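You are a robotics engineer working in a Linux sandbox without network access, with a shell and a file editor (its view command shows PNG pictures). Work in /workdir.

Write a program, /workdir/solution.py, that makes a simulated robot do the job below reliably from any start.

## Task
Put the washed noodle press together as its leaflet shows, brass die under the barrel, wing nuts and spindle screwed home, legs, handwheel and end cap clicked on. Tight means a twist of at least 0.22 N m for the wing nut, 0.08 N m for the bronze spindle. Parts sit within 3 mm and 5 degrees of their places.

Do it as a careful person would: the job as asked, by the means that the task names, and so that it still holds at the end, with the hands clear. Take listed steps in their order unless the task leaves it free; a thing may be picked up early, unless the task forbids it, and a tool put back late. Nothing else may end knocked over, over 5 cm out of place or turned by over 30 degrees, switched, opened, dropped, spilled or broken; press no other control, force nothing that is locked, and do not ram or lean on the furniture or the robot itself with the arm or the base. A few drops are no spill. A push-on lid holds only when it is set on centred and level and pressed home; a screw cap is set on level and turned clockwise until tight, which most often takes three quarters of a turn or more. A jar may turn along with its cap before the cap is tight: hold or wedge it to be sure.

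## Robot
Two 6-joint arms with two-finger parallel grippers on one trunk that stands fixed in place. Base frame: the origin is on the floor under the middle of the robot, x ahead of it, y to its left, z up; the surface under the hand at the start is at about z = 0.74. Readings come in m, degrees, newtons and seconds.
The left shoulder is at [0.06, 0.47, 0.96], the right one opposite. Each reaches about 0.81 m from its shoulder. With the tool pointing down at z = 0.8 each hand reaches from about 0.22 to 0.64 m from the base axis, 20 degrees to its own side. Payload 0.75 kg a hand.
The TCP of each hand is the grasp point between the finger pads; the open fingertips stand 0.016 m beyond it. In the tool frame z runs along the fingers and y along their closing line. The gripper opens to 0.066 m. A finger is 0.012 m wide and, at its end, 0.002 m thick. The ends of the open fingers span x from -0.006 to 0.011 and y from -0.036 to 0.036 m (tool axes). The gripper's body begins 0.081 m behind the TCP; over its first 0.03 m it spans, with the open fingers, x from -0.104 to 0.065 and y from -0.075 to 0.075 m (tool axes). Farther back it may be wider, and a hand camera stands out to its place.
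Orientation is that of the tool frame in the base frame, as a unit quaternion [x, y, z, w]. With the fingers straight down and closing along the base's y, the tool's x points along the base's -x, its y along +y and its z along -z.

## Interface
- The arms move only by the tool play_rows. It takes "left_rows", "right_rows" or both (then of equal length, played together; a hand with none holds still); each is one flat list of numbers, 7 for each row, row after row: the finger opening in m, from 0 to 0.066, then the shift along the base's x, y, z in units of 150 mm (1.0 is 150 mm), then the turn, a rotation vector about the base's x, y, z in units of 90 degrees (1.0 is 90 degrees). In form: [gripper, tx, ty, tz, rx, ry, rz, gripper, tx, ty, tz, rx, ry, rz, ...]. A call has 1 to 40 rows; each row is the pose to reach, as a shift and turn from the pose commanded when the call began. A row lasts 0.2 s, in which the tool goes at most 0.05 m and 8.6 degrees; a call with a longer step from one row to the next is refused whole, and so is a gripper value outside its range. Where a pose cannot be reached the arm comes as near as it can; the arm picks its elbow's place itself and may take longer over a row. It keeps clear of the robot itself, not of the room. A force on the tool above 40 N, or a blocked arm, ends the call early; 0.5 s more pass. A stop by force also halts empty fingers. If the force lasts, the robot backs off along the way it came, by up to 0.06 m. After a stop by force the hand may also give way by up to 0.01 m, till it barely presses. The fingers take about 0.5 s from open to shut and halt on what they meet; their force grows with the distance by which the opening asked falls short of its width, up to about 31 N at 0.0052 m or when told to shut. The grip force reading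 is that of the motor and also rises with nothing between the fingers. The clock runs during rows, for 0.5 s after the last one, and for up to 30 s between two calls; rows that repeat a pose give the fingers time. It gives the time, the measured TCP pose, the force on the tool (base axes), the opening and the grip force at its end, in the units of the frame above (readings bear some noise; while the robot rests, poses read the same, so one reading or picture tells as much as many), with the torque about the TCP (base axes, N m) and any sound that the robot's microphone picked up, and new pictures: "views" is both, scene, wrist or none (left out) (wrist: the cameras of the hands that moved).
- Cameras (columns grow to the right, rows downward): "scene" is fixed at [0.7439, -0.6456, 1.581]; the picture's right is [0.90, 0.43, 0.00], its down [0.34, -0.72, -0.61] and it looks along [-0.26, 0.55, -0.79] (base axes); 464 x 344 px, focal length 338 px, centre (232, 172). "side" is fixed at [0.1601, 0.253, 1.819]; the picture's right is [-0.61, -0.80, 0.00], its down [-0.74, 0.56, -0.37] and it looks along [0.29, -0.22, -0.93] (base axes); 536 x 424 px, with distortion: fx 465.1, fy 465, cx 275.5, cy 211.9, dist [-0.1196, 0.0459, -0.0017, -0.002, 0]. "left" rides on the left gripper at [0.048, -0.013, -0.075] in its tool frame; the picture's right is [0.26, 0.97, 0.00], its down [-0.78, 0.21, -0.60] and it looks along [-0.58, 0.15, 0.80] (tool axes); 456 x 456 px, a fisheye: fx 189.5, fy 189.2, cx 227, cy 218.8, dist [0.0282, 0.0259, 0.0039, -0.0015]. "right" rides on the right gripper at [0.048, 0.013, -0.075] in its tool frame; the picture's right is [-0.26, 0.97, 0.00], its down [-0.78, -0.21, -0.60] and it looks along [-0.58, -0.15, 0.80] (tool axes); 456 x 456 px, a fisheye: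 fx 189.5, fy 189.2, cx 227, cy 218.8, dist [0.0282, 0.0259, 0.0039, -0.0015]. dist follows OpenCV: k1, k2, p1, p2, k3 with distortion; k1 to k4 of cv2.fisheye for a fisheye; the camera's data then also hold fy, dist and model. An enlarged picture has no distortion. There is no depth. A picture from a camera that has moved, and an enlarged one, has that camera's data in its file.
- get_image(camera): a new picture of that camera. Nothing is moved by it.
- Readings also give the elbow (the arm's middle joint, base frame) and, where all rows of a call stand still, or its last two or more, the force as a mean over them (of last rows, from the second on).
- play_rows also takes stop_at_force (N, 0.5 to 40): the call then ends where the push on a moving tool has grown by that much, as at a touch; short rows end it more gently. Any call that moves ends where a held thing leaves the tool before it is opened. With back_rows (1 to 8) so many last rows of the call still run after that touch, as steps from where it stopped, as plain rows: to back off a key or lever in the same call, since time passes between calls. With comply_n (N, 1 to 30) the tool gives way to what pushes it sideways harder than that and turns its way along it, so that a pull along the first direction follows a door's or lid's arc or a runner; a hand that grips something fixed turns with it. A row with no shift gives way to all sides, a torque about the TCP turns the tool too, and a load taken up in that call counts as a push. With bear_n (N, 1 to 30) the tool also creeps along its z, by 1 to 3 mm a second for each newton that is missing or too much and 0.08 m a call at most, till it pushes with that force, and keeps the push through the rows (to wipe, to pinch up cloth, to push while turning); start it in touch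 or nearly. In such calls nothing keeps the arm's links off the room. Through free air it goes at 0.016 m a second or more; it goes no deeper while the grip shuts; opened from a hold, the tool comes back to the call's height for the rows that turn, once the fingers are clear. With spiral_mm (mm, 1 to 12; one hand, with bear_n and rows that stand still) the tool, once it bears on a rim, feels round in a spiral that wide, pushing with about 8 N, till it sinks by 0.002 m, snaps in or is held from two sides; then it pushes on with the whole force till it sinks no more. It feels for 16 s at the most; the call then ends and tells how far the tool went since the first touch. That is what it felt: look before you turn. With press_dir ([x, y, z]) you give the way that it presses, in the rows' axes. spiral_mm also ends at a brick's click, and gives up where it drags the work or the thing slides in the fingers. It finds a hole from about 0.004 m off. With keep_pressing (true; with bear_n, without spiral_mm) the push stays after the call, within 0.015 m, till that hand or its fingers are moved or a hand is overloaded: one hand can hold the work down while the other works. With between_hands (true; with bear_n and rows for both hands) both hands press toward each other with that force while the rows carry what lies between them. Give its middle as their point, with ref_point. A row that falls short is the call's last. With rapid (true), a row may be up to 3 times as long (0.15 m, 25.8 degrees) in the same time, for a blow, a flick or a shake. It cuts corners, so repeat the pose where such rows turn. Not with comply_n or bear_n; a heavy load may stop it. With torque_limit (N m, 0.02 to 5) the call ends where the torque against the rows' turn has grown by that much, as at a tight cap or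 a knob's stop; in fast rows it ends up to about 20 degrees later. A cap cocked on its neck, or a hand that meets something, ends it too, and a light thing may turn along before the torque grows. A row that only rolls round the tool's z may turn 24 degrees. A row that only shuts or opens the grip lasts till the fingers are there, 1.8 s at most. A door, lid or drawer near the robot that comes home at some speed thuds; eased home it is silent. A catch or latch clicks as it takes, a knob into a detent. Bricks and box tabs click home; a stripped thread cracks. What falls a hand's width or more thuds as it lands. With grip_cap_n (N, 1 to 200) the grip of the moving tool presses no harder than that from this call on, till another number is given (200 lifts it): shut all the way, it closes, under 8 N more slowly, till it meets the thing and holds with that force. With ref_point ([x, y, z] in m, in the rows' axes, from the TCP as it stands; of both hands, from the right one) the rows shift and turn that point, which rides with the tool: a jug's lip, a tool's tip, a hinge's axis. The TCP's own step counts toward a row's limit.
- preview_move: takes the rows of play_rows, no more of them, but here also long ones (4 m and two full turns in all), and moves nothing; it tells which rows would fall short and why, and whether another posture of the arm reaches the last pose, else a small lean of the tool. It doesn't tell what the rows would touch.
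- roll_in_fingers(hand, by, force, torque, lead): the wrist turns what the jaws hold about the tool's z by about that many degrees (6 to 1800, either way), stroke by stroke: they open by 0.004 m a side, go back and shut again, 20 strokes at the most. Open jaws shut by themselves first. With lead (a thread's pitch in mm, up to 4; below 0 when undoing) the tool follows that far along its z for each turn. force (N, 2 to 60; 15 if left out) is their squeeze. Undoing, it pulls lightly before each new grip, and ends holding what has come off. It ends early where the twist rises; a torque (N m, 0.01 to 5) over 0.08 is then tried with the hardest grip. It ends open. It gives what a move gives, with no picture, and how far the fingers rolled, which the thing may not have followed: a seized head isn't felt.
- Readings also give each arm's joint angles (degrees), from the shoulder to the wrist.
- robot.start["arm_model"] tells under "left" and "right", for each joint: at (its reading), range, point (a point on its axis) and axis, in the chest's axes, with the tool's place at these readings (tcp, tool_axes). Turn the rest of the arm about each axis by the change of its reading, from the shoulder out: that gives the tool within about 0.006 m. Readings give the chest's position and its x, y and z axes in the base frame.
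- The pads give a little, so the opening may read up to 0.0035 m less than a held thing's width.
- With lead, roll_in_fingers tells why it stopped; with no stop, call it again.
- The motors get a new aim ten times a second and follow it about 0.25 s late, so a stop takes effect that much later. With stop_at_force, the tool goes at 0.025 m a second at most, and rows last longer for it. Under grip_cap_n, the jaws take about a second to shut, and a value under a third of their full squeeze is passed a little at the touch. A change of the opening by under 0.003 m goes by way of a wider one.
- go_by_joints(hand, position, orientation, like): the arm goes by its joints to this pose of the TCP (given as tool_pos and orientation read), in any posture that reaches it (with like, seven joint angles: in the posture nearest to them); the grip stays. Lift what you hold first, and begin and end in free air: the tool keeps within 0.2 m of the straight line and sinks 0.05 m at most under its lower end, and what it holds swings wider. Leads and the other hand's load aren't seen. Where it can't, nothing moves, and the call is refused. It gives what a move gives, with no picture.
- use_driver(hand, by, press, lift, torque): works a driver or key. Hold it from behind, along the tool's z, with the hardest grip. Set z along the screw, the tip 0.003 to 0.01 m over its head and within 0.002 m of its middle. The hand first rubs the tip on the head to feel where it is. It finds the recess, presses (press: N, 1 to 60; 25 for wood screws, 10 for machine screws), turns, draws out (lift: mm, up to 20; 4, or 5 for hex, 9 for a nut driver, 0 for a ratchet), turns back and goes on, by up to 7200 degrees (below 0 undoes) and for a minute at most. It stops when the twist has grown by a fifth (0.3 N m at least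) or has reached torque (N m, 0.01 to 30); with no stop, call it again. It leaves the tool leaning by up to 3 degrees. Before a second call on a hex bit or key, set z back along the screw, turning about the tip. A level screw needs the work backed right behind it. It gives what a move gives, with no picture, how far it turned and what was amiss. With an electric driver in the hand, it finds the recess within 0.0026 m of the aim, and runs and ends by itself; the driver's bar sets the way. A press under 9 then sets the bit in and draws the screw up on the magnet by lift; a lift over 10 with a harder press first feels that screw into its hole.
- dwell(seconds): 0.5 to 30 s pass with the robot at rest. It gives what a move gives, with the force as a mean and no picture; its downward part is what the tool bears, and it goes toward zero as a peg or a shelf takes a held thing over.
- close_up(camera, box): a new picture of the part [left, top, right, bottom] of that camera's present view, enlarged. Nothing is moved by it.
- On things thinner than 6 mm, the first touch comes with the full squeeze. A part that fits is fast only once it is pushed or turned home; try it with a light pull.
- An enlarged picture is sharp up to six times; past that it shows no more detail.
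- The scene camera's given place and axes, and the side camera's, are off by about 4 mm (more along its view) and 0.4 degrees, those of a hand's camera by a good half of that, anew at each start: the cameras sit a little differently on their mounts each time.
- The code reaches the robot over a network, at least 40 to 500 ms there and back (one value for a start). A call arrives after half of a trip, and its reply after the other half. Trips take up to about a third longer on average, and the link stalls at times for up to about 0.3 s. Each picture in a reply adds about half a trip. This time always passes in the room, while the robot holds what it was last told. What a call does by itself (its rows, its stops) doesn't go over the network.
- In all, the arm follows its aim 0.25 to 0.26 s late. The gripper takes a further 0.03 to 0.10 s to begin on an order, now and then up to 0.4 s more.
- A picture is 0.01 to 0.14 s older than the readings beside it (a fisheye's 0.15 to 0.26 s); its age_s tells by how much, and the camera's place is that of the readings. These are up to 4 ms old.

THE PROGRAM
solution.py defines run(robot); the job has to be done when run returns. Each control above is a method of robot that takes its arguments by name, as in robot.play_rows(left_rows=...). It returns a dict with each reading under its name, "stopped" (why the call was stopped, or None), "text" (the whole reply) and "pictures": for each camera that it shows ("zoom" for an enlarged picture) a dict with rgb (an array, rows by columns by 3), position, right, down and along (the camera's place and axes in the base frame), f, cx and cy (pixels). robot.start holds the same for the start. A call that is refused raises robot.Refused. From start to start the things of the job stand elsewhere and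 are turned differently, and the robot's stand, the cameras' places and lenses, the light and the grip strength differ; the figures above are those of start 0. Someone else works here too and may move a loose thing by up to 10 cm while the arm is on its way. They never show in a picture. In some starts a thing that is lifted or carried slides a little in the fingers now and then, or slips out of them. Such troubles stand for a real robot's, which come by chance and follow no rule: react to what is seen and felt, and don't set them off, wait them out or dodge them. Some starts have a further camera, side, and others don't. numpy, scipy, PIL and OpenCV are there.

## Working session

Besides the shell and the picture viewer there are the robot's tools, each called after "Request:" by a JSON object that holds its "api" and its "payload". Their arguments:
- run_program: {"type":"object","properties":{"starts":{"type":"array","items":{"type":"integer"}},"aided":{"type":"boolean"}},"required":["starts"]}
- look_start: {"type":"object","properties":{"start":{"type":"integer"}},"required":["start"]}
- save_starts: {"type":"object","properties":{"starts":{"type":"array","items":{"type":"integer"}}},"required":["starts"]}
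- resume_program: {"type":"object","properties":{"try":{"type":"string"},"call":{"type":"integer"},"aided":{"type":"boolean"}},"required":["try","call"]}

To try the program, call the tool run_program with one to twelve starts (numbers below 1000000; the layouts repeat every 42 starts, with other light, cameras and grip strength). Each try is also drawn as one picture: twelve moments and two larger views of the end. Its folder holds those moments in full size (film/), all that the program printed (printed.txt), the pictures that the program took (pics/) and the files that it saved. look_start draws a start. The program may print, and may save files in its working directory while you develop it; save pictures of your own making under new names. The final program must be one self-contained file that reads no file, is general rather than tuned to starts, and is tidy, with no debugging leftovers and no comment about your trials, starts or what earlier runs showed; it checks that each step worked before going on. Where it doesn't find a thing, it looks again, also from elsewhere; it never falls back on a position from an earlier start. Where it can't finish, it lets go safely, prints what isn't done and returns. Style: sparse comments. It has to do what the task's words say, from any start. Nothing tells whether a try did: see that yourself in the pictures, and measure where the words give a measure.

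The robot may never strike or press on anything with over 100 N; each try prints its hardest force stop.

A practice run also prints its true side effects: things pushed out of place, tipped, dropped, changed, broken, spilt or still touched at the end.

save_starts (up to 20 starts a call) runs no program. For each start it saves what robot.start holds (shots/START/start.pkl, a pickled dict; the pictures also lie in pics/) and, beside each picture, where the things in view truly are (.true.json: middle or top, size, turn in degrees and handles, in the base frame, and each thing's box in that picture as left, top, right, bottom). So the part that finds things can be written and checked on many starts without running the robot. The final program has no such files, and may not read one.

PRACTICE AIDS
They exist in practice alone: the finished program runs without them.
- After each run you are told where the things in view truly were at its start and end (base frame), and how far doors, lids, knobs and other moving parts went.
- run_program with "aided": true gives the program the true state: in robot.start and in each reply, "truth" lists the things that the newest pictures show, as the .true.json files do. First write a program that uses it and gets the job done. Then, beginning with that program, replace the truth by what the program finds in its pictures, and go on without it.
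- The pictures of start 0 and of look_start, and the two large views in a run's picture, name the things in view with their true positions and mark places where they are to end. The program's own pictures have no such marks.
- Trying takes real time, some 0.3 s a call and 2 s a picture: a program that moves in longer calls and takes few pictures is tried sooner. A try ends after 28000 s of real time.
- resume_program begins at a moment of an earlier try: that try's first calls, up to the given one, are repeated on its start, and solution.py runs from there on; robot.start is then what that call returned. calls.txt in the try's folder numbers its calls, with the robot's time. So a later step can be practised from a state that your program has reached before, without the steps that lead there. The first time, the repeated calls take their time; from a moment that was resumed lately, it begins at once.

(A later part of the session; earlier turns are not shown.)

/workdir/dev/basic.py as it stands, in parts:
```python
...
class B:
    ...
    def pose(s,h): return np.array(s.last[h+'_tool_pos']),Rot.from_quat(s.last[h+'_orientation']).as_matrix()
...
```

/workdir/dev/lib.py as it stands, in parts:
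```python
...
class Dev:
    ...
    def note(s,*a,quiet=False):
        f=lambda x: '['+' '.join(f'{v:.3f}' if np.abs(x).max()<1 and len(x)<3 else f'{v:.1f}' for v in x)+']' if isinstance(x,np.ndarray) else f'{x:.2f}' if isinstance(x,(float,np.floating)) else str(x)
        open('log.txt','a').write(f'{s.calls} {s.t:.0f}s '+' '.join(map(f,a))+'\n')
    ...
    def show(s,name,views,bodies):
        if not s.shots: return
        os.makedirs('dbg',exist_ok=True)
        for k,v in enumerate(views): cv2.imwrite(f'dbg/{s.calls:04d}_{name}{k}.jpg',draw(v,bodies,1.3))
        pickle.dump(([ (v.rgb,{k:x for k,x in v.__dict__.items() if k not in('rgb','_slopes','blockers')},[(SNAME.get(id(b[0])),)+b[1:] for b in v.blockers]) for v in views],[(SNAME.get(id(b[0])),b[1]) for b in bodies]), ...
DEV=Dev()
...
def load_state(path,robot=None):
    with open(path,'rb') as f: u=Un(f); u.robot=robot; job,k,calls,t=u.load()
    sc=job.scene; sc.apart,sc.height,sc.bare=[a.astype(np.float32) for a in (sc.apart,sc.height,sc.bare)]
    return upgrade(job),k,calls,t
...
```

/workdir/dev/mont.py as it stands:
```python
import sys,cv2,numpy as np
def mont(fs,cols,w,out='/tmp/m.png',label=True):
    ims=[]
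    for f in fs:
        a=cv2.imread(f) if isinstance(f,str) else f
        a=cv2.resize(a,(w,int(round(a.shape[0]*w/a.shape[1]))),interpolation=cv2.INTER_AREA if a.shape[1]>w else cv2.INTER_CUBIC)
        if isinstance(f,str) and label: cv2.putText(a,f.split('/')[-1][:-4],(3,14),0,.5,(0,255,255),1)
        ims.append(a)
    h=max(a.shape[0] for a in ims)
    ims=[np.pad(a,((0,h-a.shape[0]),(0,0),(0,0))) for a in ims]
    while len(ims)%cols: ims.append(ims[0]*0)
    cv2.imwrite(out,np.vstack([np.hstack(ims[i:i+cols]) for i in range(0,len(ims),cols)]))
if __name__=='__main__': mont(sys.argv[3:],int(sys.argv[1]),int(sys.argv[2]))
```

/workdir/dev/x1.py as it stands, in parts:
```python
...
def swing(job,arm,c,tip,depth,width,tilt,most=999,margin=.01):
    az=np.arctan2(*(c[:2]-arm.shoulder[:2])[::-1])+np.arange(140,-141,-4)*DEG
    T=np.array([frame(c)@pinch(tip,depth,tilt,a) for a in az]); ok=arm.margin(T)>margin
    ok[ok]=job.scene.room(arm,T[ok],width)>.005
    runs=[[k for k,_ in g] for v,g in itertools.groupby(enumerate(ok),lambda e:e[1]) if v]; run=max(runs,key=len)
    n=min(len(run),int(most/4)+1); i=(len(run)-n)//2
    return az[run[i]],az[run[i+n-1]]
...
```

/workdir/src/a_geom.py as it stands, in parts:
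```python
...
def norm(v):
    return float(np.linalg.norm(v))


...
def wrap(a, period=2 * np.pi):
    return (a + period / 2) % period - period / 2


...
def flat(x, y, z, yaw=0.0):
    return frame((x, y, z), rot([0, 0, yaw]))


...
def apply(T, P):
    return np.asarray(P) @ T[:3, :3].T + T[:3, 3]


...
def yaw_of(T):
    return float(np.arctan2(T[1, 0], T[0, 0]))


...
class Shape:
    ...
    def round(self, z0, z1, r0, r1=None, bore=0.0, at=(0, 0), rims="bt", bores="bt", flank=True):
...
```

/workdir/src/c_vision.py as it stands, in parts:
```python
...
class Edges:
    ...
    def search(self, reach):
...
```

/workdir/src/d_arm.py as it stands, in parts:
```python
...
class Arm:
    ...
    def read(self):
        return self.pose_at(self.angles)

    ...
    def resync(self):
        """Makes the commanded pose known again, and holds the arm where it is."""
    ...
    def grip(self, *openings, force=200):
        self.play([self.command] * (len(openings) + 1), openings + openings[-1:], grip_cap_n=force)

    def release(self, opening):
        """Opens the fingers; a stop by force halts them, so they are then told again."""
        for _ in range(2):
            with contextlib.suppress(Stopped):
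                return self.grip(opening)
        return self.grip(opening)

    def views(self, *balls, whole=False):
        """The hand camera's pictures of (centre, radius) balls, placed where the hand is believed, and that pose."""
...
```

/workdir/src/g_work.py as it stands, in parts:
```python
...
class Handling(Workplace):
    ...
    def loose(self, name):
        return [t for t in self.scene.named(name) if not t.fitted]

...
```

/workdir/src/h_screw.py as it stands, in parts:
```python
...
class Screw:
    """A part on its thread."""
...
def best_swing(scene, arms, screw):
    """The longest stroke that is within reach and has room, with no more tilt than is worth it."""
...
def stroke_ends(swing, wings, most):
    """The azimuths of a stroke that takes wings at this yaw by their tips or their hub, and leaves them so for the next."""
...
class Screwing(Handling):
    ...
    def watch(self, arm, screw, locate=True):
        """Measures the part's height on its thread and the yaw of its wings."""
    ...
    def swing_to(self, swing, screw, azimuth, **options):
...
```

View /tmp/m.png

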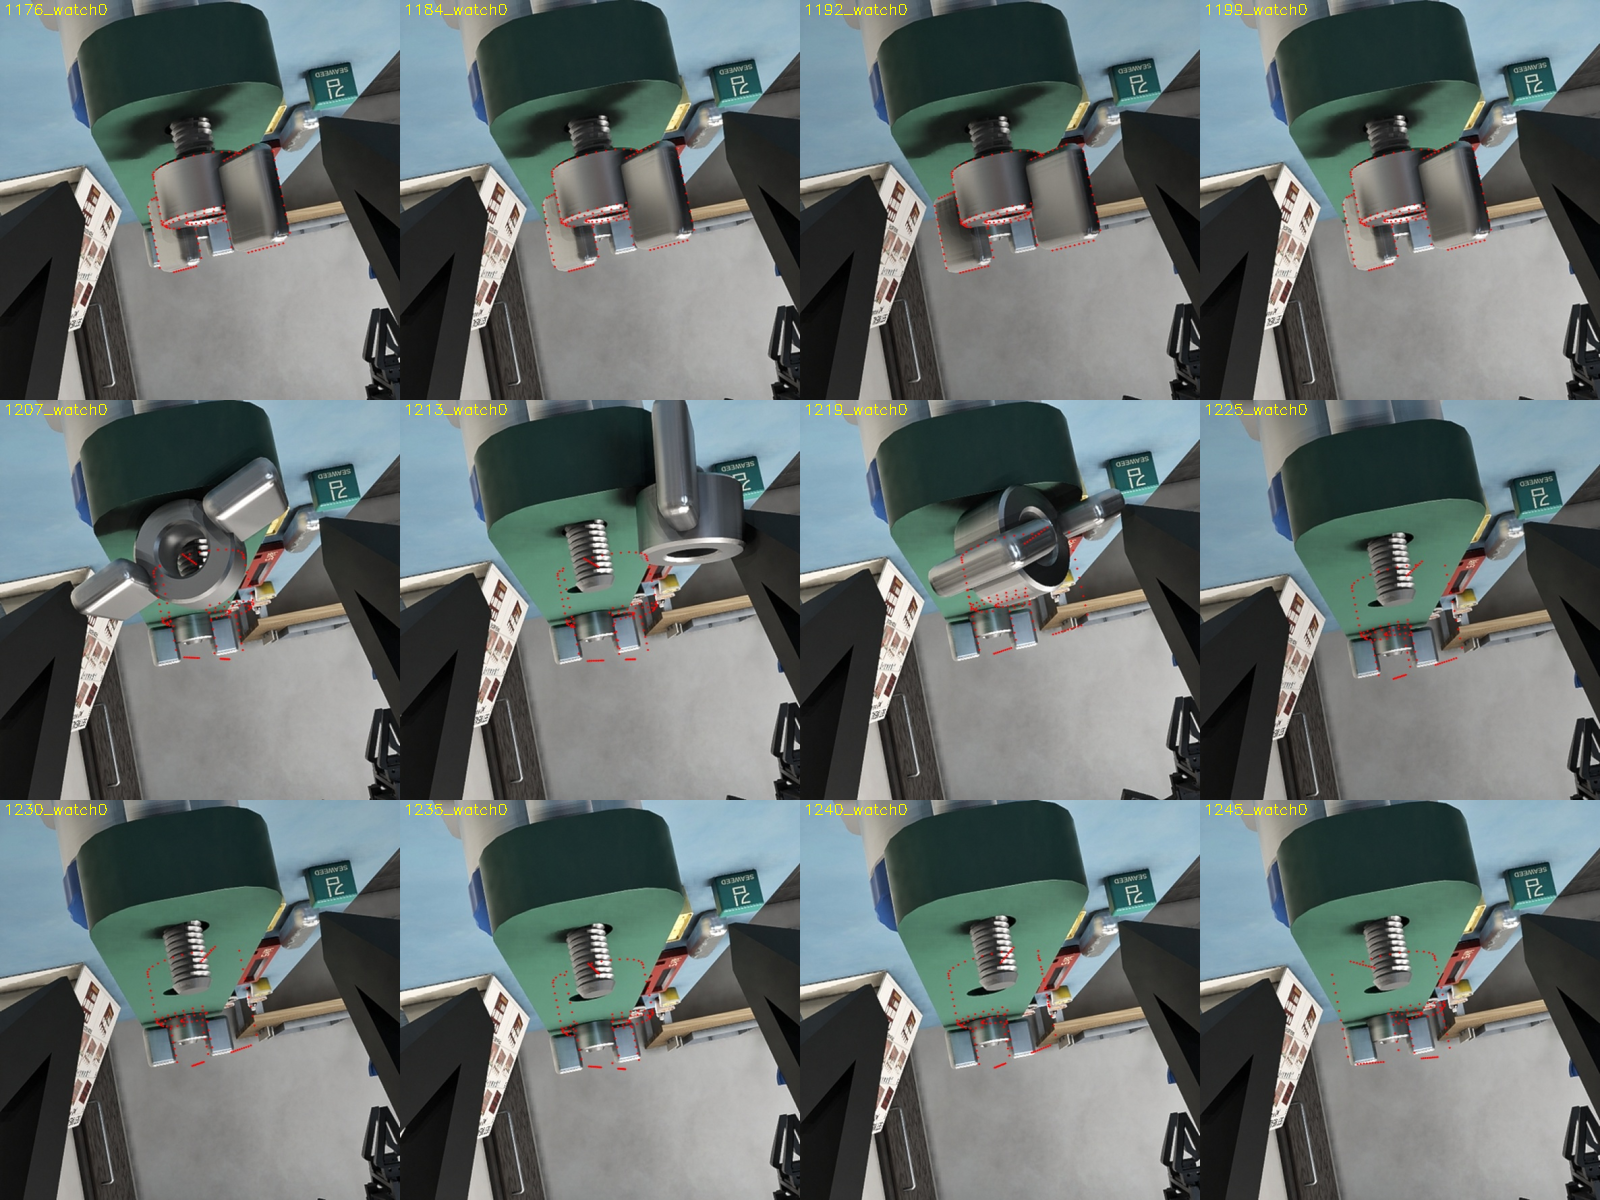

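```bash
cd /workdir && grep " stroke " runs/039_start39/log.txt | awk '$1>1200' | head -24; echo; grep " stroke " runs/039_start36/log.txt | sed -n 22,30p; grep SWING runs/039_start3[3-8]/log.txt; sed -n 1,20p runs/039_start39/printed.txt | head -3; python3 - <<'E'
import glob,re,numpy as np
for f in sorted(glob.glob('/workdir/runs/03[89]*/log.txt')):
    out=[];cur=None
    for l in open(f):
        w=l.replace('[',' ').replace(']',' ').split()
        if len(w)>2 and w[2]=='SWING': cur=[w[3][0]+w[4][:2]+'/'+w[5][:3],[]]; out.append(cur)
        if len(w)>2 and w[2]=='stroke': cur[1].append([float(x) for x in w[7:10]])
    print(f[14:25],' '.join(f'{n}:{np.linalg.norm(np.array(g)[:,:2],axis=1).max():.1f}' for n,g in out if g))
E
```

```text
1209 2110s stroke 101.77 w 24.50 25.00 [0.9 -0.6 0.3]
1214 2124s stroke 0.23 w 0.00 0.00 [-3.3 5.9 4.7]
1221 2135s stroke -0.04 w 7.30 7.30 [0.2 -0.7 -1.5]
1226 2142s stroke 0.26 w 6.90 6.90 [0.6 -1.2 -0.7]
1231 2150s stroke -0.05 w 7.30 7.30 [0.5 -0.2 0.5]
1236 2157s stroke 0.01 w 7.20 7.20 [-1.6 -0.6 -1.1]
1241 2165s stroke -0.15 w 7.10 7.10 [0.2 -0.0 -1.3]
1246 2173s stroke -0.09 w 7.20 7.20 [-0.4 -0.4 -2.7]
1252 2181s stroke 0.18 w 7.30 7.30 [1.4 0.0 -1.7]
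1257 2189s stroke 0.29 w 7.20 7.20 [0.5 -0.7 -2.3]
1262 2197s stroke 0.17 w 7.10 7.10 [0.1 0.6 2.2]
1273 2212s stroke 0.24 w 7.10 7.10 [0.7 -0.2 0.6]
1286 2232s stroke 0.24 w 7.20 7.20 [1.1 -0.3 0.1]
1291 2240s stroke 0.04 w 7.20 7.20 [0.3 -0.4 -2.8]
1296 2247s stroke -0.05 w 7.30 7.30 [0.3 -0.4 -1.4]
1301 2255s stroke -0.16 w 7.20 7.20 [-0.0 1.1 -0.2]
1306 2262s stroke -0.03 w 7.00 7.00 [-0.3 0.4 0.9]
1319 2281s stroke 0.29 w 7.20 7.20 [0.2 -0.7 -0.5]
1324 2290s stroke -0.08 w 7.30 7.30 [-0.9 0.3 -2.1]
1329 2297s stroke 0.14 w 7.00 7.00 [0.4 0.4 0.8]
1340 2313s stroke 0.04 w 7.30 7.30 [0.3 0.5 0.1]
1345 2321s stroke -0.19 w 6.80 6.80 [0.3 -0.1 -2.2]
1351 2329s stroke 0.07 w 7.30 7.30 [0.9 0.0 -0.8]
1362 2346s stroke 0.14 w 7.50 7.50 [0.5 -0.4 -0.9]

640 1128s stroke 60.09 w 15.70 15.70 [-0.4 -0.4 -0.2]
647 1139s stroke 58.25 w 15.80 15.80 [-0.5 0.2 -0.7]
653 1150s stroke 64.04 w 36.90 36.90 [-0.1 -0.4 0.5]
660 1160s stroke 58.33 w 15.60 15.50 [-0.6 -0.6 0.0]
667 1172s stroke 60.28 w 15.80 15.80 [-0.3 -0.5 -0.6]
673 1183s stroke 63.60 w 36.80 37.00 [0.1 0.0 -0.0]
679 1193s stroke 56.62 w 16.50 25.60 [-1.5 -0.6 0.4]
685 1203s stroke 62.07 w 16.70 26.30 [-1.1 -0.3 0.5]
691 1213s stroke 62.10 w 16.20 25.30 [-1.1 -0.2 1.0]
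runs/039_start33/log.txt:589 1161s SWING left 47.50 131.40
runs/039_start33/log.txt:805 1642s SWING right 35.00 131.40
runs/039_start33/log.txt:1022 2102s SWING right 52.50 111.00
runs/039_start34/log.txt:500 843s SWING left 50.00 90.60
runs/039_start34/log.txt:747 1286s SWING right 45.00 126.30
runs/039_start34/log.txt:967 1703s SWING left 50.00 105.90
runs/039_start35/log.txt:487 818s SWING left 47.50 126.30
runs/039_start35/log.txt:700 1217s SWING right 40.00 131.40
runs/039_start35/log.txt:914 1621s SWING right 55.00 111.00
runs/039_start36/log.txt:484 821s SWING left 55.00 105.90
runs/039_start36/log.txt:730 1272s SWING right 52.50 116.10
runs/039_start36/log.txt:974 1722s SWING right 60.00 93.15
runs/039_start37/log.txt:496 778s SWING left 55.00 105.90
runs/039_start37/log.txt:737 1222s SWING right 47.50 121.20
runs/039_start37/log.txt:996 1664s SWING right 55.00 95.70
runs/039_start38/log.txt:597 956s SWING left 45.00 116.10
runs/039_start38/log.txt:843 1381s SWING left 2.50 150.00
runs/039_start38/log.txt:1085 1824s SWING left 47.50 136.50
wing nut: it is not to be seen on its thread
wing nut: it is not to be seen on its thread
wing nut: it is not to be seen on its thread
038_start24 l35/141:2.7 l0./150:1.7 l2./150:1.1
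038_start25 
038_start26 l52/85.:2.9 l45/131:2.7 l55/111:2.1
038_start27 
038_start28 l47/121:3.2 r50/126:2.3 r55/100:0.9
038_start29 r42/128:2.4 l50/126:2.8 l55/105:2.7
038_start30 l50/121:3.9 l0./150:4.1 l42/141:2.1
038_start31 l47/116:2.0 l15/150:3.6
039_start25 
039_start27 r47/128:2.5 r0./150:4.7 r40/144:1.9
039_start31 l47/116:2.9 l17/150:1.4 l45/131:1.4
039_start32 
039_start33 l47/131:3.2 r35/131:2.6 r52/111:3.3
039_start34 l50/90.:1.7 r45/126:2.6 l50/105:2.8
039_start35 l47/126:2.1 r40/131:4.0 r55/111:1.8
039_start36 l55/105:2.7 r52/116:1.3 r60/93.:1.5
039_start37 l55/105:5.7 r47/121:2.1 r55/95.:1.3
039_start38 l45/116:3.5 l2./150:4.9 l47/136:2.2
039_start39 l52/116:3.7 r50/121:6.8
039_start40 
```

```bash
cd /workdir && cat > solution.py <<'E'
import sys; sys.path.insert(0,'/workdir/dev')
from lib import *
def run(robot):
    job,_,DEV.calls,DEV.t=load_state('/workdir/runs/039_start39/state_13.pkl',robot); job.link.last.update(robot.start); DEV.calls=751
    seat=job.todo[0]; nut=job.loose('wing nut')[0]; nut.pose=flat(*seat.pose[:3,3],43*DEG); nut.fitted=True; seat.part=nut
    screw=Screw(seat); swing=best_swing(job.scene,job.arms,screw); arm=swing.arm; job.active=[arm]; arm.opening=screw.opening; arm.resync(); swing.now=swing.first
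    job.watch(arm,screw); job.watch(arm,screw); job.swing_to(swing,screw,swing.last); job.watch(arm,screw); job.swing_to(swing,screw,swing.first); job.watch(arm,screw)
    def shot(tag):
        v,_=arm.views((apply(nut.pose,nut.shape.middle),.04)); DEV.show(tag,v,[])
    orig=job.link.call
    def call(name,**a):
        r=orig(name,**a)
        if name=='play_rows': DEV.note('   rows',len(a['right_rows'])//7,'ask',a['right_rows'][-7]/MM,'w',r['right_gripper_width']/MM,'f',r['right_gripper_force'],r['t'])
        return r
    job.link.call=call
    for k in range(5):
        wings=yaw_of(nut.pose); first,last=stroke_ends(swing,wings,np.pi); DEV.note('lead',wrap(first+np.pi/2-wings,np.pi)/DEG,(swing.first-first)/DEG,(first-last)/DEG)
        if abs(first-swing.now)>DEG: job.swing_to(swing,screw,first)
        try:
            arm.grip(0.,force=20)
            if k%2: shot('gripped')
            job.swing_to(swing,screw,last,force=-3*UP)
        except Stopped: pass
        shot('after'); DEV.note('w',arm.width/MM)
        arm.release(screw.opening); job.swing_to(swing,screw,swing.first)
        try: job.watch(arm,screw)
        except Unseen: break
    print(open('log.txt').read()[-3500:])
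E
```

```text
(no output)
```

Request:
{"api": "resume_program", "payload": {"try": "039_start39", "call": 751}}

```text
start 39: the program crashed; ended at 1448 s after 4 calls; force stops 0; side effects: none; picture: runs/040_start39/film.png
truly, at the start (base frame, m): green press base middle [0.51, -0.011, 0.756], turned -90.0 degrees; white catch dish middle [0.346, 0.31, 0.754], turned -101.0 degrees; press table middle [0.549, 0.273, 0.807], turned -101.0 degrees; brass die middle [0.352, 0.038, 0.749], turned 115.0 degrees; black die middle [0.351, -0.068, 0.749], turned -127.0 degrees; white die middle [0.315, -0.261, 0.749], turned -112.0 degrees; orange seal middle [0.325, 0.112, 0.752], turned -90.0 degrees; steel barrel middle [0.324, 0.195, 0.775], turned -68.0 degrees; cream piston middle [0.419, -0.19, 0.778], turned 108.0 degrees; blue barrel lid middle [0.532, -0.216, 0.748], turned -92.0 degrees; green yoke middle [0.623, -0.215, 0.747], turned -81.0 degrees; steel leg middle [0.45, 0.357, 0.775], turned 132.0 degrees; steel leg middle [0.441, 0.274, 0.775], turned -75.0 degrees; steel leg middle [0.393, 0.2, 0.775], turned -117.0 degrees; steel leg middle [0.441, 0.2, 0.775], turned -117.0 degrees; wing nut middle [0.299, -0.19, 0.749], turned -15.0 degrees
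truly, at the end (base frame, m): green press base middle [0.51, -0.01, 0.756], turned -90.0 degrees; white catch dish middle [0.541, -0.011, 0.771], turned 96.0 degrees; press table middle [0.54, -0.011, 0.883], turned -91.0 degrees; brass die middle [0.54, -0.011, 0.833], turned 103.0 degrees; black die middle [0.351, -0.068, 0.749], turned -127.0 degrees; white die middle [0.315, -0.261, 0.749], turned -112.0 degrees; orange seal middle [0.541, -0.011, 0.826], turned 168.0 degrees; steel barrel middle [0.541, -0.011, 0.864], turned 162.0 degrees; cream piston middle [0.542, -0.011, 0.88], turned 178.0 degrees; blue barrel lid middle [0.542, -0.011, 0.901], turned -114.0 degrees; green yoke middle [0.541, -0.011, 0.931], turned -91.0 degrees; steel leg middle [0.488, -0.173, 0.751], turned 83.0 degrees; steel leg middle [0.577, 0.069, 0.792], turned -176.0 degrees; steel leg middle [0.505, 0.07, 0.792], turned -167.0 degrees; steel leg middle [0.576, -0.091, 0.792], turned -129.0 degrees; wing nut middle [0.541, 0.047, 0.947], turned 169.0 degrees
Traceback (most recent call last):
  File "solution.py", line 7, in run
    job.watch(arm,screw); job.watch(arm,screw); job.swing_to(swing,screw,swing.last); job.watch(arm,screw); job.swing_to(swing,screw,swing.first); job.watch(arm,screw)
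    ~~~~~~~~~^^^^^^^^^^^
  File "/workdir/src/h_screw.py", line 96, in watch
    raise Unseen("it is not to be seen on its thread")
lib.Unseen: it is not to be seen on its thread
```

```bash
cd /workdir && ls runs/040_start39 runs/040_start39/dbg runs/040_start39/film | tr '\n' ' '; python3 - <<'E'
import cv2,numpy as np,glob
a=cv2.imread('runs/040_start39/film.png')[600:,40:]; b=cv2.resize(cv2.imread(glob.glob('runs/040_start39/dbg/*')[0]),(400,400))
cv2.imwrite('/tmp/m.png',np.hstack([a,b]))
E
```

```text
runs/040_start39: calls.txt dbg film film.png log.txt pics printed.txt solution.py  runs/040_start39/dbg: 0755_watch0.jpg  runs/040_start39/film: 00_0s.png 01_58s.png 02_104s.png 03_176s.png 04_263s.png 05_373s.png 06_469s.png 07_646s.png 08_895s.png 09_1103s.png 10_1290s.png 11_1448s.png 
```

View /tmp/m.png

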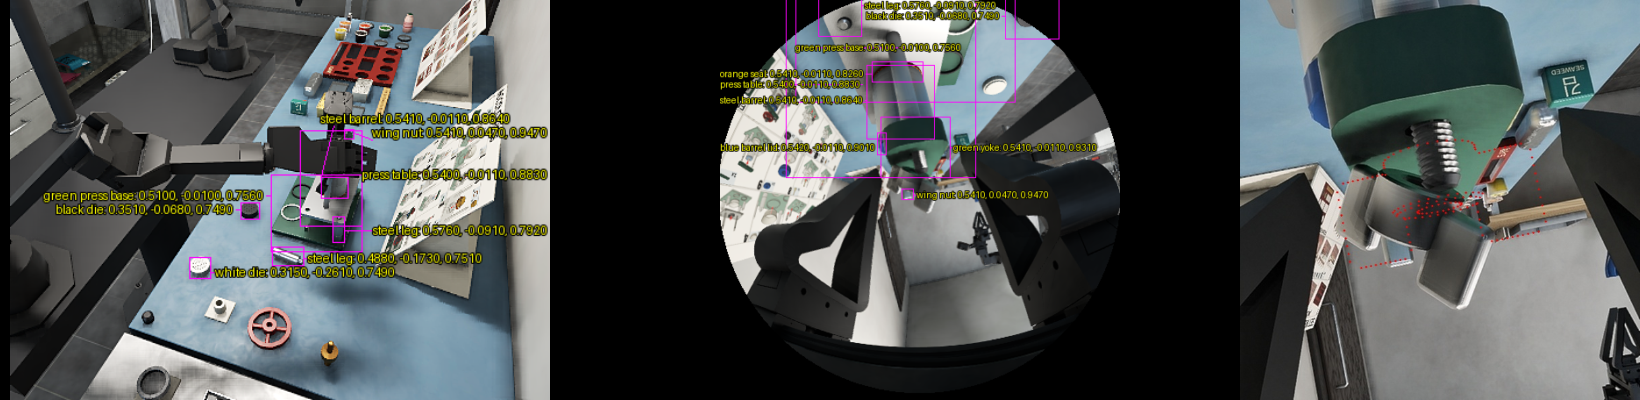

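```bash
cd /workdir && python3 - <<'E'
import glob,re,numpy as np
C={int(l.split()[0]):(float(l.split()[1]),l.split()[3]) for l in open('runs/039_start39/calls.txt')}
for l in open('runs/039_start39/log.txt'):
    if 'left the tool' in l:
        n=int(l.split()[0]); k=n
        while C[k-1][1]=='play_rows': k-=1
        print(n,re.search(r'row \d+',l)[0],[round(C[j][0]-C[j-1][0],1) for j in range(k,n+4)])
print('bare', [ [round(C[j][0]-C[j-1][0],1) for j in range(int(l.split()[0])-1,int(l.split()[0])+1) if C[j][1]=='play_rows'] for l in open('runs/039_start39/log.txt') if ' stroke ' in l and 1220<int(l.split()[0])<1400])
print('nut1', [ [round(C[j][0]-C[j-1][0],1) for j in range(int(l.split()[0])-2,int(l.split()[0])+1) if C[j][1]=='play_rows'] for l in open('runs/039_start39/log.txt') if ' stroke ' in l and int(l.split()[0])<580])
T=[]
for f in glob.glob('/workdir/runs/03[4-9]*/log.txt'):
    if '039_start39' in f: continue
    for l in open(f):
        w=l.replace('[',' ').replace(']',' ').split()
        if len(w)>2 and w[2]=='SWING': n=0
        if len(w)>2 and w[2]=='stroke': s=(float(w[3]),float(w[5]),float(w[6])); n+=1
        if len(w)>2 and w[2]=='gain': T.append(s+(float(w[3]),w[5]=='True',n))
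T=np.array(T); far=T[T[:,4]==0]
print(len(far),'tips',(far[:,1]>30).sum(),'slipped',((far[:,1]>30)&(far[:,2]<30)).sum())
np.set_printoptions(suppress=True,precision=0,linewidth=200)
f1=far[far[:,5]==1]; print('first strokes: tips',(f1[:,1]>30).sum(),'slipped',((f1[:,1]>30)&(f1[:,2]<30)).sum(),'hub',(f1[:,1]<30).sum()); print(np.sort((f1[:,3]-f1[:,0])[f1[:,1]<30])); print(np.sort((f1[:,3]-f1[:,0])[f1[:,1]>30]))
E
grep -h -B3 -A2 "slipped out\|left the tool" runs/03[0-8]*/log.txt | grep "TROUBLE\|>>" | cut -c1-110 | head -20
```

```text
753 row 2 [2.9, 1.7, 1.5, 1.3, 1.9]
761 row 5 [2.5, 1.5, 1.8, 1.0, 2.2, 2.1]
1179 row 5 [2.4, 1.6, 1.8, 1.0, 2.2, 1.8]
1187 row 5 [2.6, 1.7, 1.7, 1.0, 2.4, 2.0]
1194 row 2 [2.6, 1.7, 1.0, 2.2, 1.8]
1202 row 5 [2.4, 1.7, 1.8, 1.0, 1.7, 2.1]
1267 row 1 [2.8, 1.0, 1.5, 1.2]
1279 row 7 [2.5, 2.1, 1.0, 2.2, 2.0]
1312 row 7 [2.4, 2.1, 1.0, 1.7, 2.0]
1334 row 1 [2.5, 1.0, 1.6, 1.2]
1356 row 1 [2.6, 0.9, 1.8, 1.2]
1513 row 7 [2.4, 2.1, 1.1, 1.9, 1.8]
1701 row 2 [2.6, 0.9, 2.0, 1.2]
1718 row 8 [2.6, 2.2, 1.0, 2.4, 2.0]
bare [[2.6, 2.8], [3.2], [3.3], [3.2], [3.3], [3.2], [3.4], [3.6], [3.4], [3.2], [3.4], [3.2], [3.2], [3.3], [3.1], [3.4], [3.5], [3.2], [3.2], [3.4], [3.6], [3.4], [3.2], [3.3], [3.3], [3.6], [3.2], [3.3], [3.3]]
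nut1 [[3.2, 4.2], [2.7, 4.2], [3.1, 3.0], [2.6, 4.2], [3.1, 3.0], [2.4, 4.2], [3.2, 3.0], [2.4, 4.2], [3.1, 3.0], [2.5, 4.2]]
1367 tips 503 slipped 1
first strokes: tips 19 slipped 0 hub 57
[-20. -16. -15. -13. -13. -12. -12. -12. -11. -11. -10. -10. -10. -10.  -9.  -9.  -9.  -9.  -9.  -9.  -9.  -8.  -8.  -8.  -8.  -8.  -8.  -8.  -8.  -8.  -8.  -8.  -7.  -7.  -7.  -7.  -7.  -7.  -7.
  -7.  -7.  -7.  -7.  -7.  -6.  -5.  -5.  -2.  -0.   2.   2.   2.   4.   6.   6.   7.   8.]
[-2. -2. -1. -1. -1. -1. -1. -1. -1. -0. -0. -0.  0.  0.  0.  1.  2.  4.  7.]
372 737s   >> stopped in row 16 (right hand): the held thing left the tool; the commanded pose is now the meas
373 738s TROUBLE Stopped('the right arm was stopped (stopped in row 16 (right hand): the held thing left th pl
424 810s   >> stopped in row 8 (right hand): the held thing left the tool; the commanded pose is now the measu
425 810s TROUBLE Stopped('the right arm was stopped (stopped in row 8 (right hand): the held thing left the pl
315 538s   >> stopped in row 12 (left hand): the held thing left the tool; the commanded pose is now the measu
316 539s TROUBLE Stopped('the left arm was stopped (stopped in row 12 (left hand): the held thing left the  pl
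107 205s   >> stopped in row 10 (left hand): the held thing left the tool; the commanded pose is now the measu
108 206s TROUBLE Stopped('the left arm was stopped (stopped in row 10 (left hand): the held thing left the  pl
```

```bash
cd /workdir && grep -n "thud" runs/0[23]*/log.txt | cut -c1-90 | tail -12; echo; for f in $(grep -l "slipped out\|left the tool" runs/02[5-9]*/log.txt runs/03*/log.txt | grep -v 039_start39); do python3 - $f <<'E'
import sys
L=open(sys.argv[1]).read().split('\n'); plan=''
for i,l in enumerate(L):
    if ' PLAN ' in l: plan=' '.join(l.split()[3:])
    if 'TROUBLE' in l and ('slipped out' in l or 'held thing' in l):
        nxt=[' '.join(x.split()[3:]) for x in L[i:i+12] if 'searched' in x][:1]
        print(sys.argv[1][5:16],plan,'|',l.split('row')[-1][:4] if 'row' in l else l.split()[-1],nxt)
E
done; grep -c "slid in" runs/03[4-9]*/log.txt | grep -v ":0"
```

```text
runs/028_start2/log.txt:465:525 975s   >> heard: thud
runs/036_start3/log.txt:672:961 1886s   >> heard: thud
runs/039_start39/log.txt:806:1221 2135s   >> heard: thud, thud

028_start18 wing nut right 8.98 seat tilt 45.00 [0.418 -0.244] [0.542 0.029] |  9 ( ['wing nut 0.57 [0.413 -0.219] 30.00']
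034_start13 brass die right 9.21 seat tilt 45.00 [0.310 -0.016] [0.524 -0.057] |  16  ['brass die 0.89 [0.373 -0.064] 0.00']
034_start13 barrel right 6.71 seat tilt 30.00 [0.309 0.147] [0.524 -0.057] |  8 ( ['barrel 0.75 [0.303 0.155] 0.00']
036_start12 brass die left 9.32 seat tilt 45.00 [0.308 0.025] [0.523 0.002] |  12  ['brass die 0.87 [0.332 0.025] 0.00']
038_start30 leg left 2.83 seat tilt 5.00 [0.407 0.315] [0.540 0.200] |  10  ['leg 0.72 [0.416 0.290] 0.00']
039_start25 leg right 2.24 seat tilt 25.00 [0.370 0.050] [0.561 -0.091] |  13  ['leg 0.57 [0.440 -0.159] 0.00']
runs/034_start7/log.txt:1
```

```bash
cd /workdir && cp dev/stub.py solution.py && wc -l src/*.py && cat dev/stub.py && cat dev/lib.py && ls runs | tail -5
```

```text
   279 src/a_geom.py
   187 src/b_parts.py
   236 src/c_vision.py
   331 src/d_arm.py
   241 src/e_search.py
   526 src/f_plan.py
   653 src/g_work.py
   192 src/h_screw.py
   173 src/i_job.py
  2818 total
import sys; sys.path.insert(0,'/workdir/dev')
from lib import *
def run(robot):
    dev_run(robot)
import pickle,sys,glob,os,time,traceback
class Dev:
    calls=0; n=0; t=0; job=None; shots=True; trace=[]
    def call(s,name,args,reply):
        s.calls+=1; s.t=reply.get('t',s.t)
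        txt=reply['text']
        for line in txt.split('\n'):
            if any(w in line.lower() for w in('heard','stopped','reach')): s.note('  >>',line[:160])
        if 'truth' in reply: s.truth=reply['truth']
    def note(s,*a,quiet=False):
        f=lambda x: '['+' '.join(f'{v:.3f}' if np.abs(x).max()<1 and len(x)<3 else f'{v:.1f}' for v in x)+']' if isinstance(x,np.ndarray) else f'{x:.2f}' if isinstance(x,(float,np.floating)) else str(x)
        open('log.txt','a').write(f'{s.calls} {s.t:.0f}s '+' '.join(map(f,a))+'\n')
    last=99; skip=()
    def trouble(s,e):
        tb=traceback.extract_tb(e.__traceback__); s.note('TROUBLE',repr(e)[:90],'<'.join(f.name for f in tb[::-1][:4]))
    def step(s,job):
        k=19-len(job.todo)
        while k in s.skip: job.todo.pop(0); k+=1
        save_state(job,k)
        if k>=s.last: raise Done()
        s.note('=== STEP',k,job.todo[0].name)
    def show(s,name,views,bodies):
        if not s.shots: return
        os.makedirs('dbg',exist_ok=True)
        for k,v in enumerate(views): cv2.imwrite(f'dbg/{s.calls:04d}_{name}{k}.jpg',draw(v,bodies,1.3))
        pickle.dump(([ (v.rgb,{k:x for k,x in v.__dict__.items() if k not in('rgb','_slopes','blockers')},[(SNAME.get(id(b[0])),)+b[1:] for b in v.blockers]) for v in views],[(SNAME.get(id(b[0])),b[1]) for b in bodies]),open(f'dbg/{s.calls:04d}_{name}.pkl','wb')) if os.environ.get('KEEP') else None
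DEV=Dev()
class Done(Exception): pass
for _f in sorted(glob.glob('/workdir/src/[a-z]_*.py')): exec(compile(open(_f).read(),_f,'exec'))
UNITS=np.array([MM]*3+[DEG]*3)
ALLSH={**SHAPES,'f-':FINGER_SHAPES[-1],'f+':FINGER_SHAPES[1],'body':BODY_SHAPE,'limb':LIMB}; SNAME={id(v):k for k,v in ALLSH.items()}
np.set_printoptions(suppress=True,linewidth=200,precision=2)
from mont import mont
def draw(v,bodies,scale=1.5,others=(),im=None,col=(0,0,255)):
    if im is None: im=cv2.resize(v.rgb[:,:,::-1],None,fx=scale,fy=scale,interpolation=cv2.INTER_CUBIC)
    for s,T in bodies:
        P,D=v.visible_edges(s,T,[(o,p,-.12*MM) for o,p in bodies if p is not T]+list(others))
        if not len(P): continue
        for u in (v.project(P)+.5)*scale-.5: cv2.circle(im,tuple(int(round(a*8)) for a in u),7,col,-1,cv2.LINE_AA,3)
    return im
def readpose(r,h): return frame(r[h+'_tool_pos'],Rotation.from_quat(r[h+'_orientation']).as_matrix())
SH={'left':np.array([.06,.47,.96]),'right':np.array([.06,-.47,.96])}
class Pk(pickle.Pickler):
    def persistent_id(s,o):
        if isinstance(o,Shape): return ('s',SNAME[id(o)])
        if isinstance(o,Kind): return ('k',o.name)
        if o is getattr(s,'robot',s): return ('r',0)
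class Un(pickle.Unpickler):
    def persistent_load(s,p): return ALLSH[p[1]] if p[0]=='s' else KINDS[p[1]] if p[0]=='k' else s.robot
def save_state(job,k):
    sc=job.scene; keep=sc.apart,sc.height,sc.bare; sc.apart,sc.height,sc.bare=[a.astype(np.float16) for a in keep]
    pics=job.link.last.pop('pictures',None)
    with open(f'state_{k}.pkl','wb') as f: p=Pk(f); p.robot=job.link.robot; p.dump((job,k,DEV.calls,DEV.t))
    sc.apart,sc.height,sc.bare=keep; DEV.note('STATE',k,'call',DEV.calls)
def upgrade(job):
    job.scene.__dict__.setdefault('daring',0.)
    for k,v in dict(carry=None,lost=None,todo=[],shut_in=[]).items(): job.__dict__.setdefault(k,v)
    for t in job.scene.things:
        t.__dict__.setdefault('faintest',t.kind.faintest if t.kind else 0); t.__dict__.setdefault('quality',0.); t.__dict__.setdefault('refuted',[])
    for a in job.arms: a.__dict__.setdefault('load',0.); a.__dict__.setdefault('strength',MOST_LIFT)
    return job
def load_state(path,robot=None):
    with open(path,'rb') as f: u=Un(f); u.robot=robot; job,k,calls,t=u.load()
    sc=job.scene; sc.apart,sc.height,sc.bare=[a.astype(np.float32) for a in (sc.apart,sc.height,sc.bare)]
    return upgrade(job),k,calls,t
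def dev_run(robot,last=99,resume=None,extra=None,skip=()):
    t0=time.time(); DEV.last,DEV.skip=last,skip; msg='ok'
    try:
        if resume:
            job,first,DEV.calls,DEV.t=load_state(resume,robot); job.link.last.update(robot.start)
            for a in job.active: a.resync()
            if extra: extra(job)
            job.work()
        else:
            job=Job(robot); job.assemble()
        save_state(job,19); job.stand_down()
    except Done: msg='done'
    except Exception as e:
        DEV.note('FAIL',traceback.format_exc()); msg='FAIL '+repr(e)[:100]
        if isinstance(e,Setback): job.stand_down()
    print(msg,f'calls {DEV.calls} t {DEV.t:.0f} real {time.time()-t0:.0f} cpu {time.process_time():.0f}')
039_start37
039_start38
039_start39
039_start40
040_start39
```

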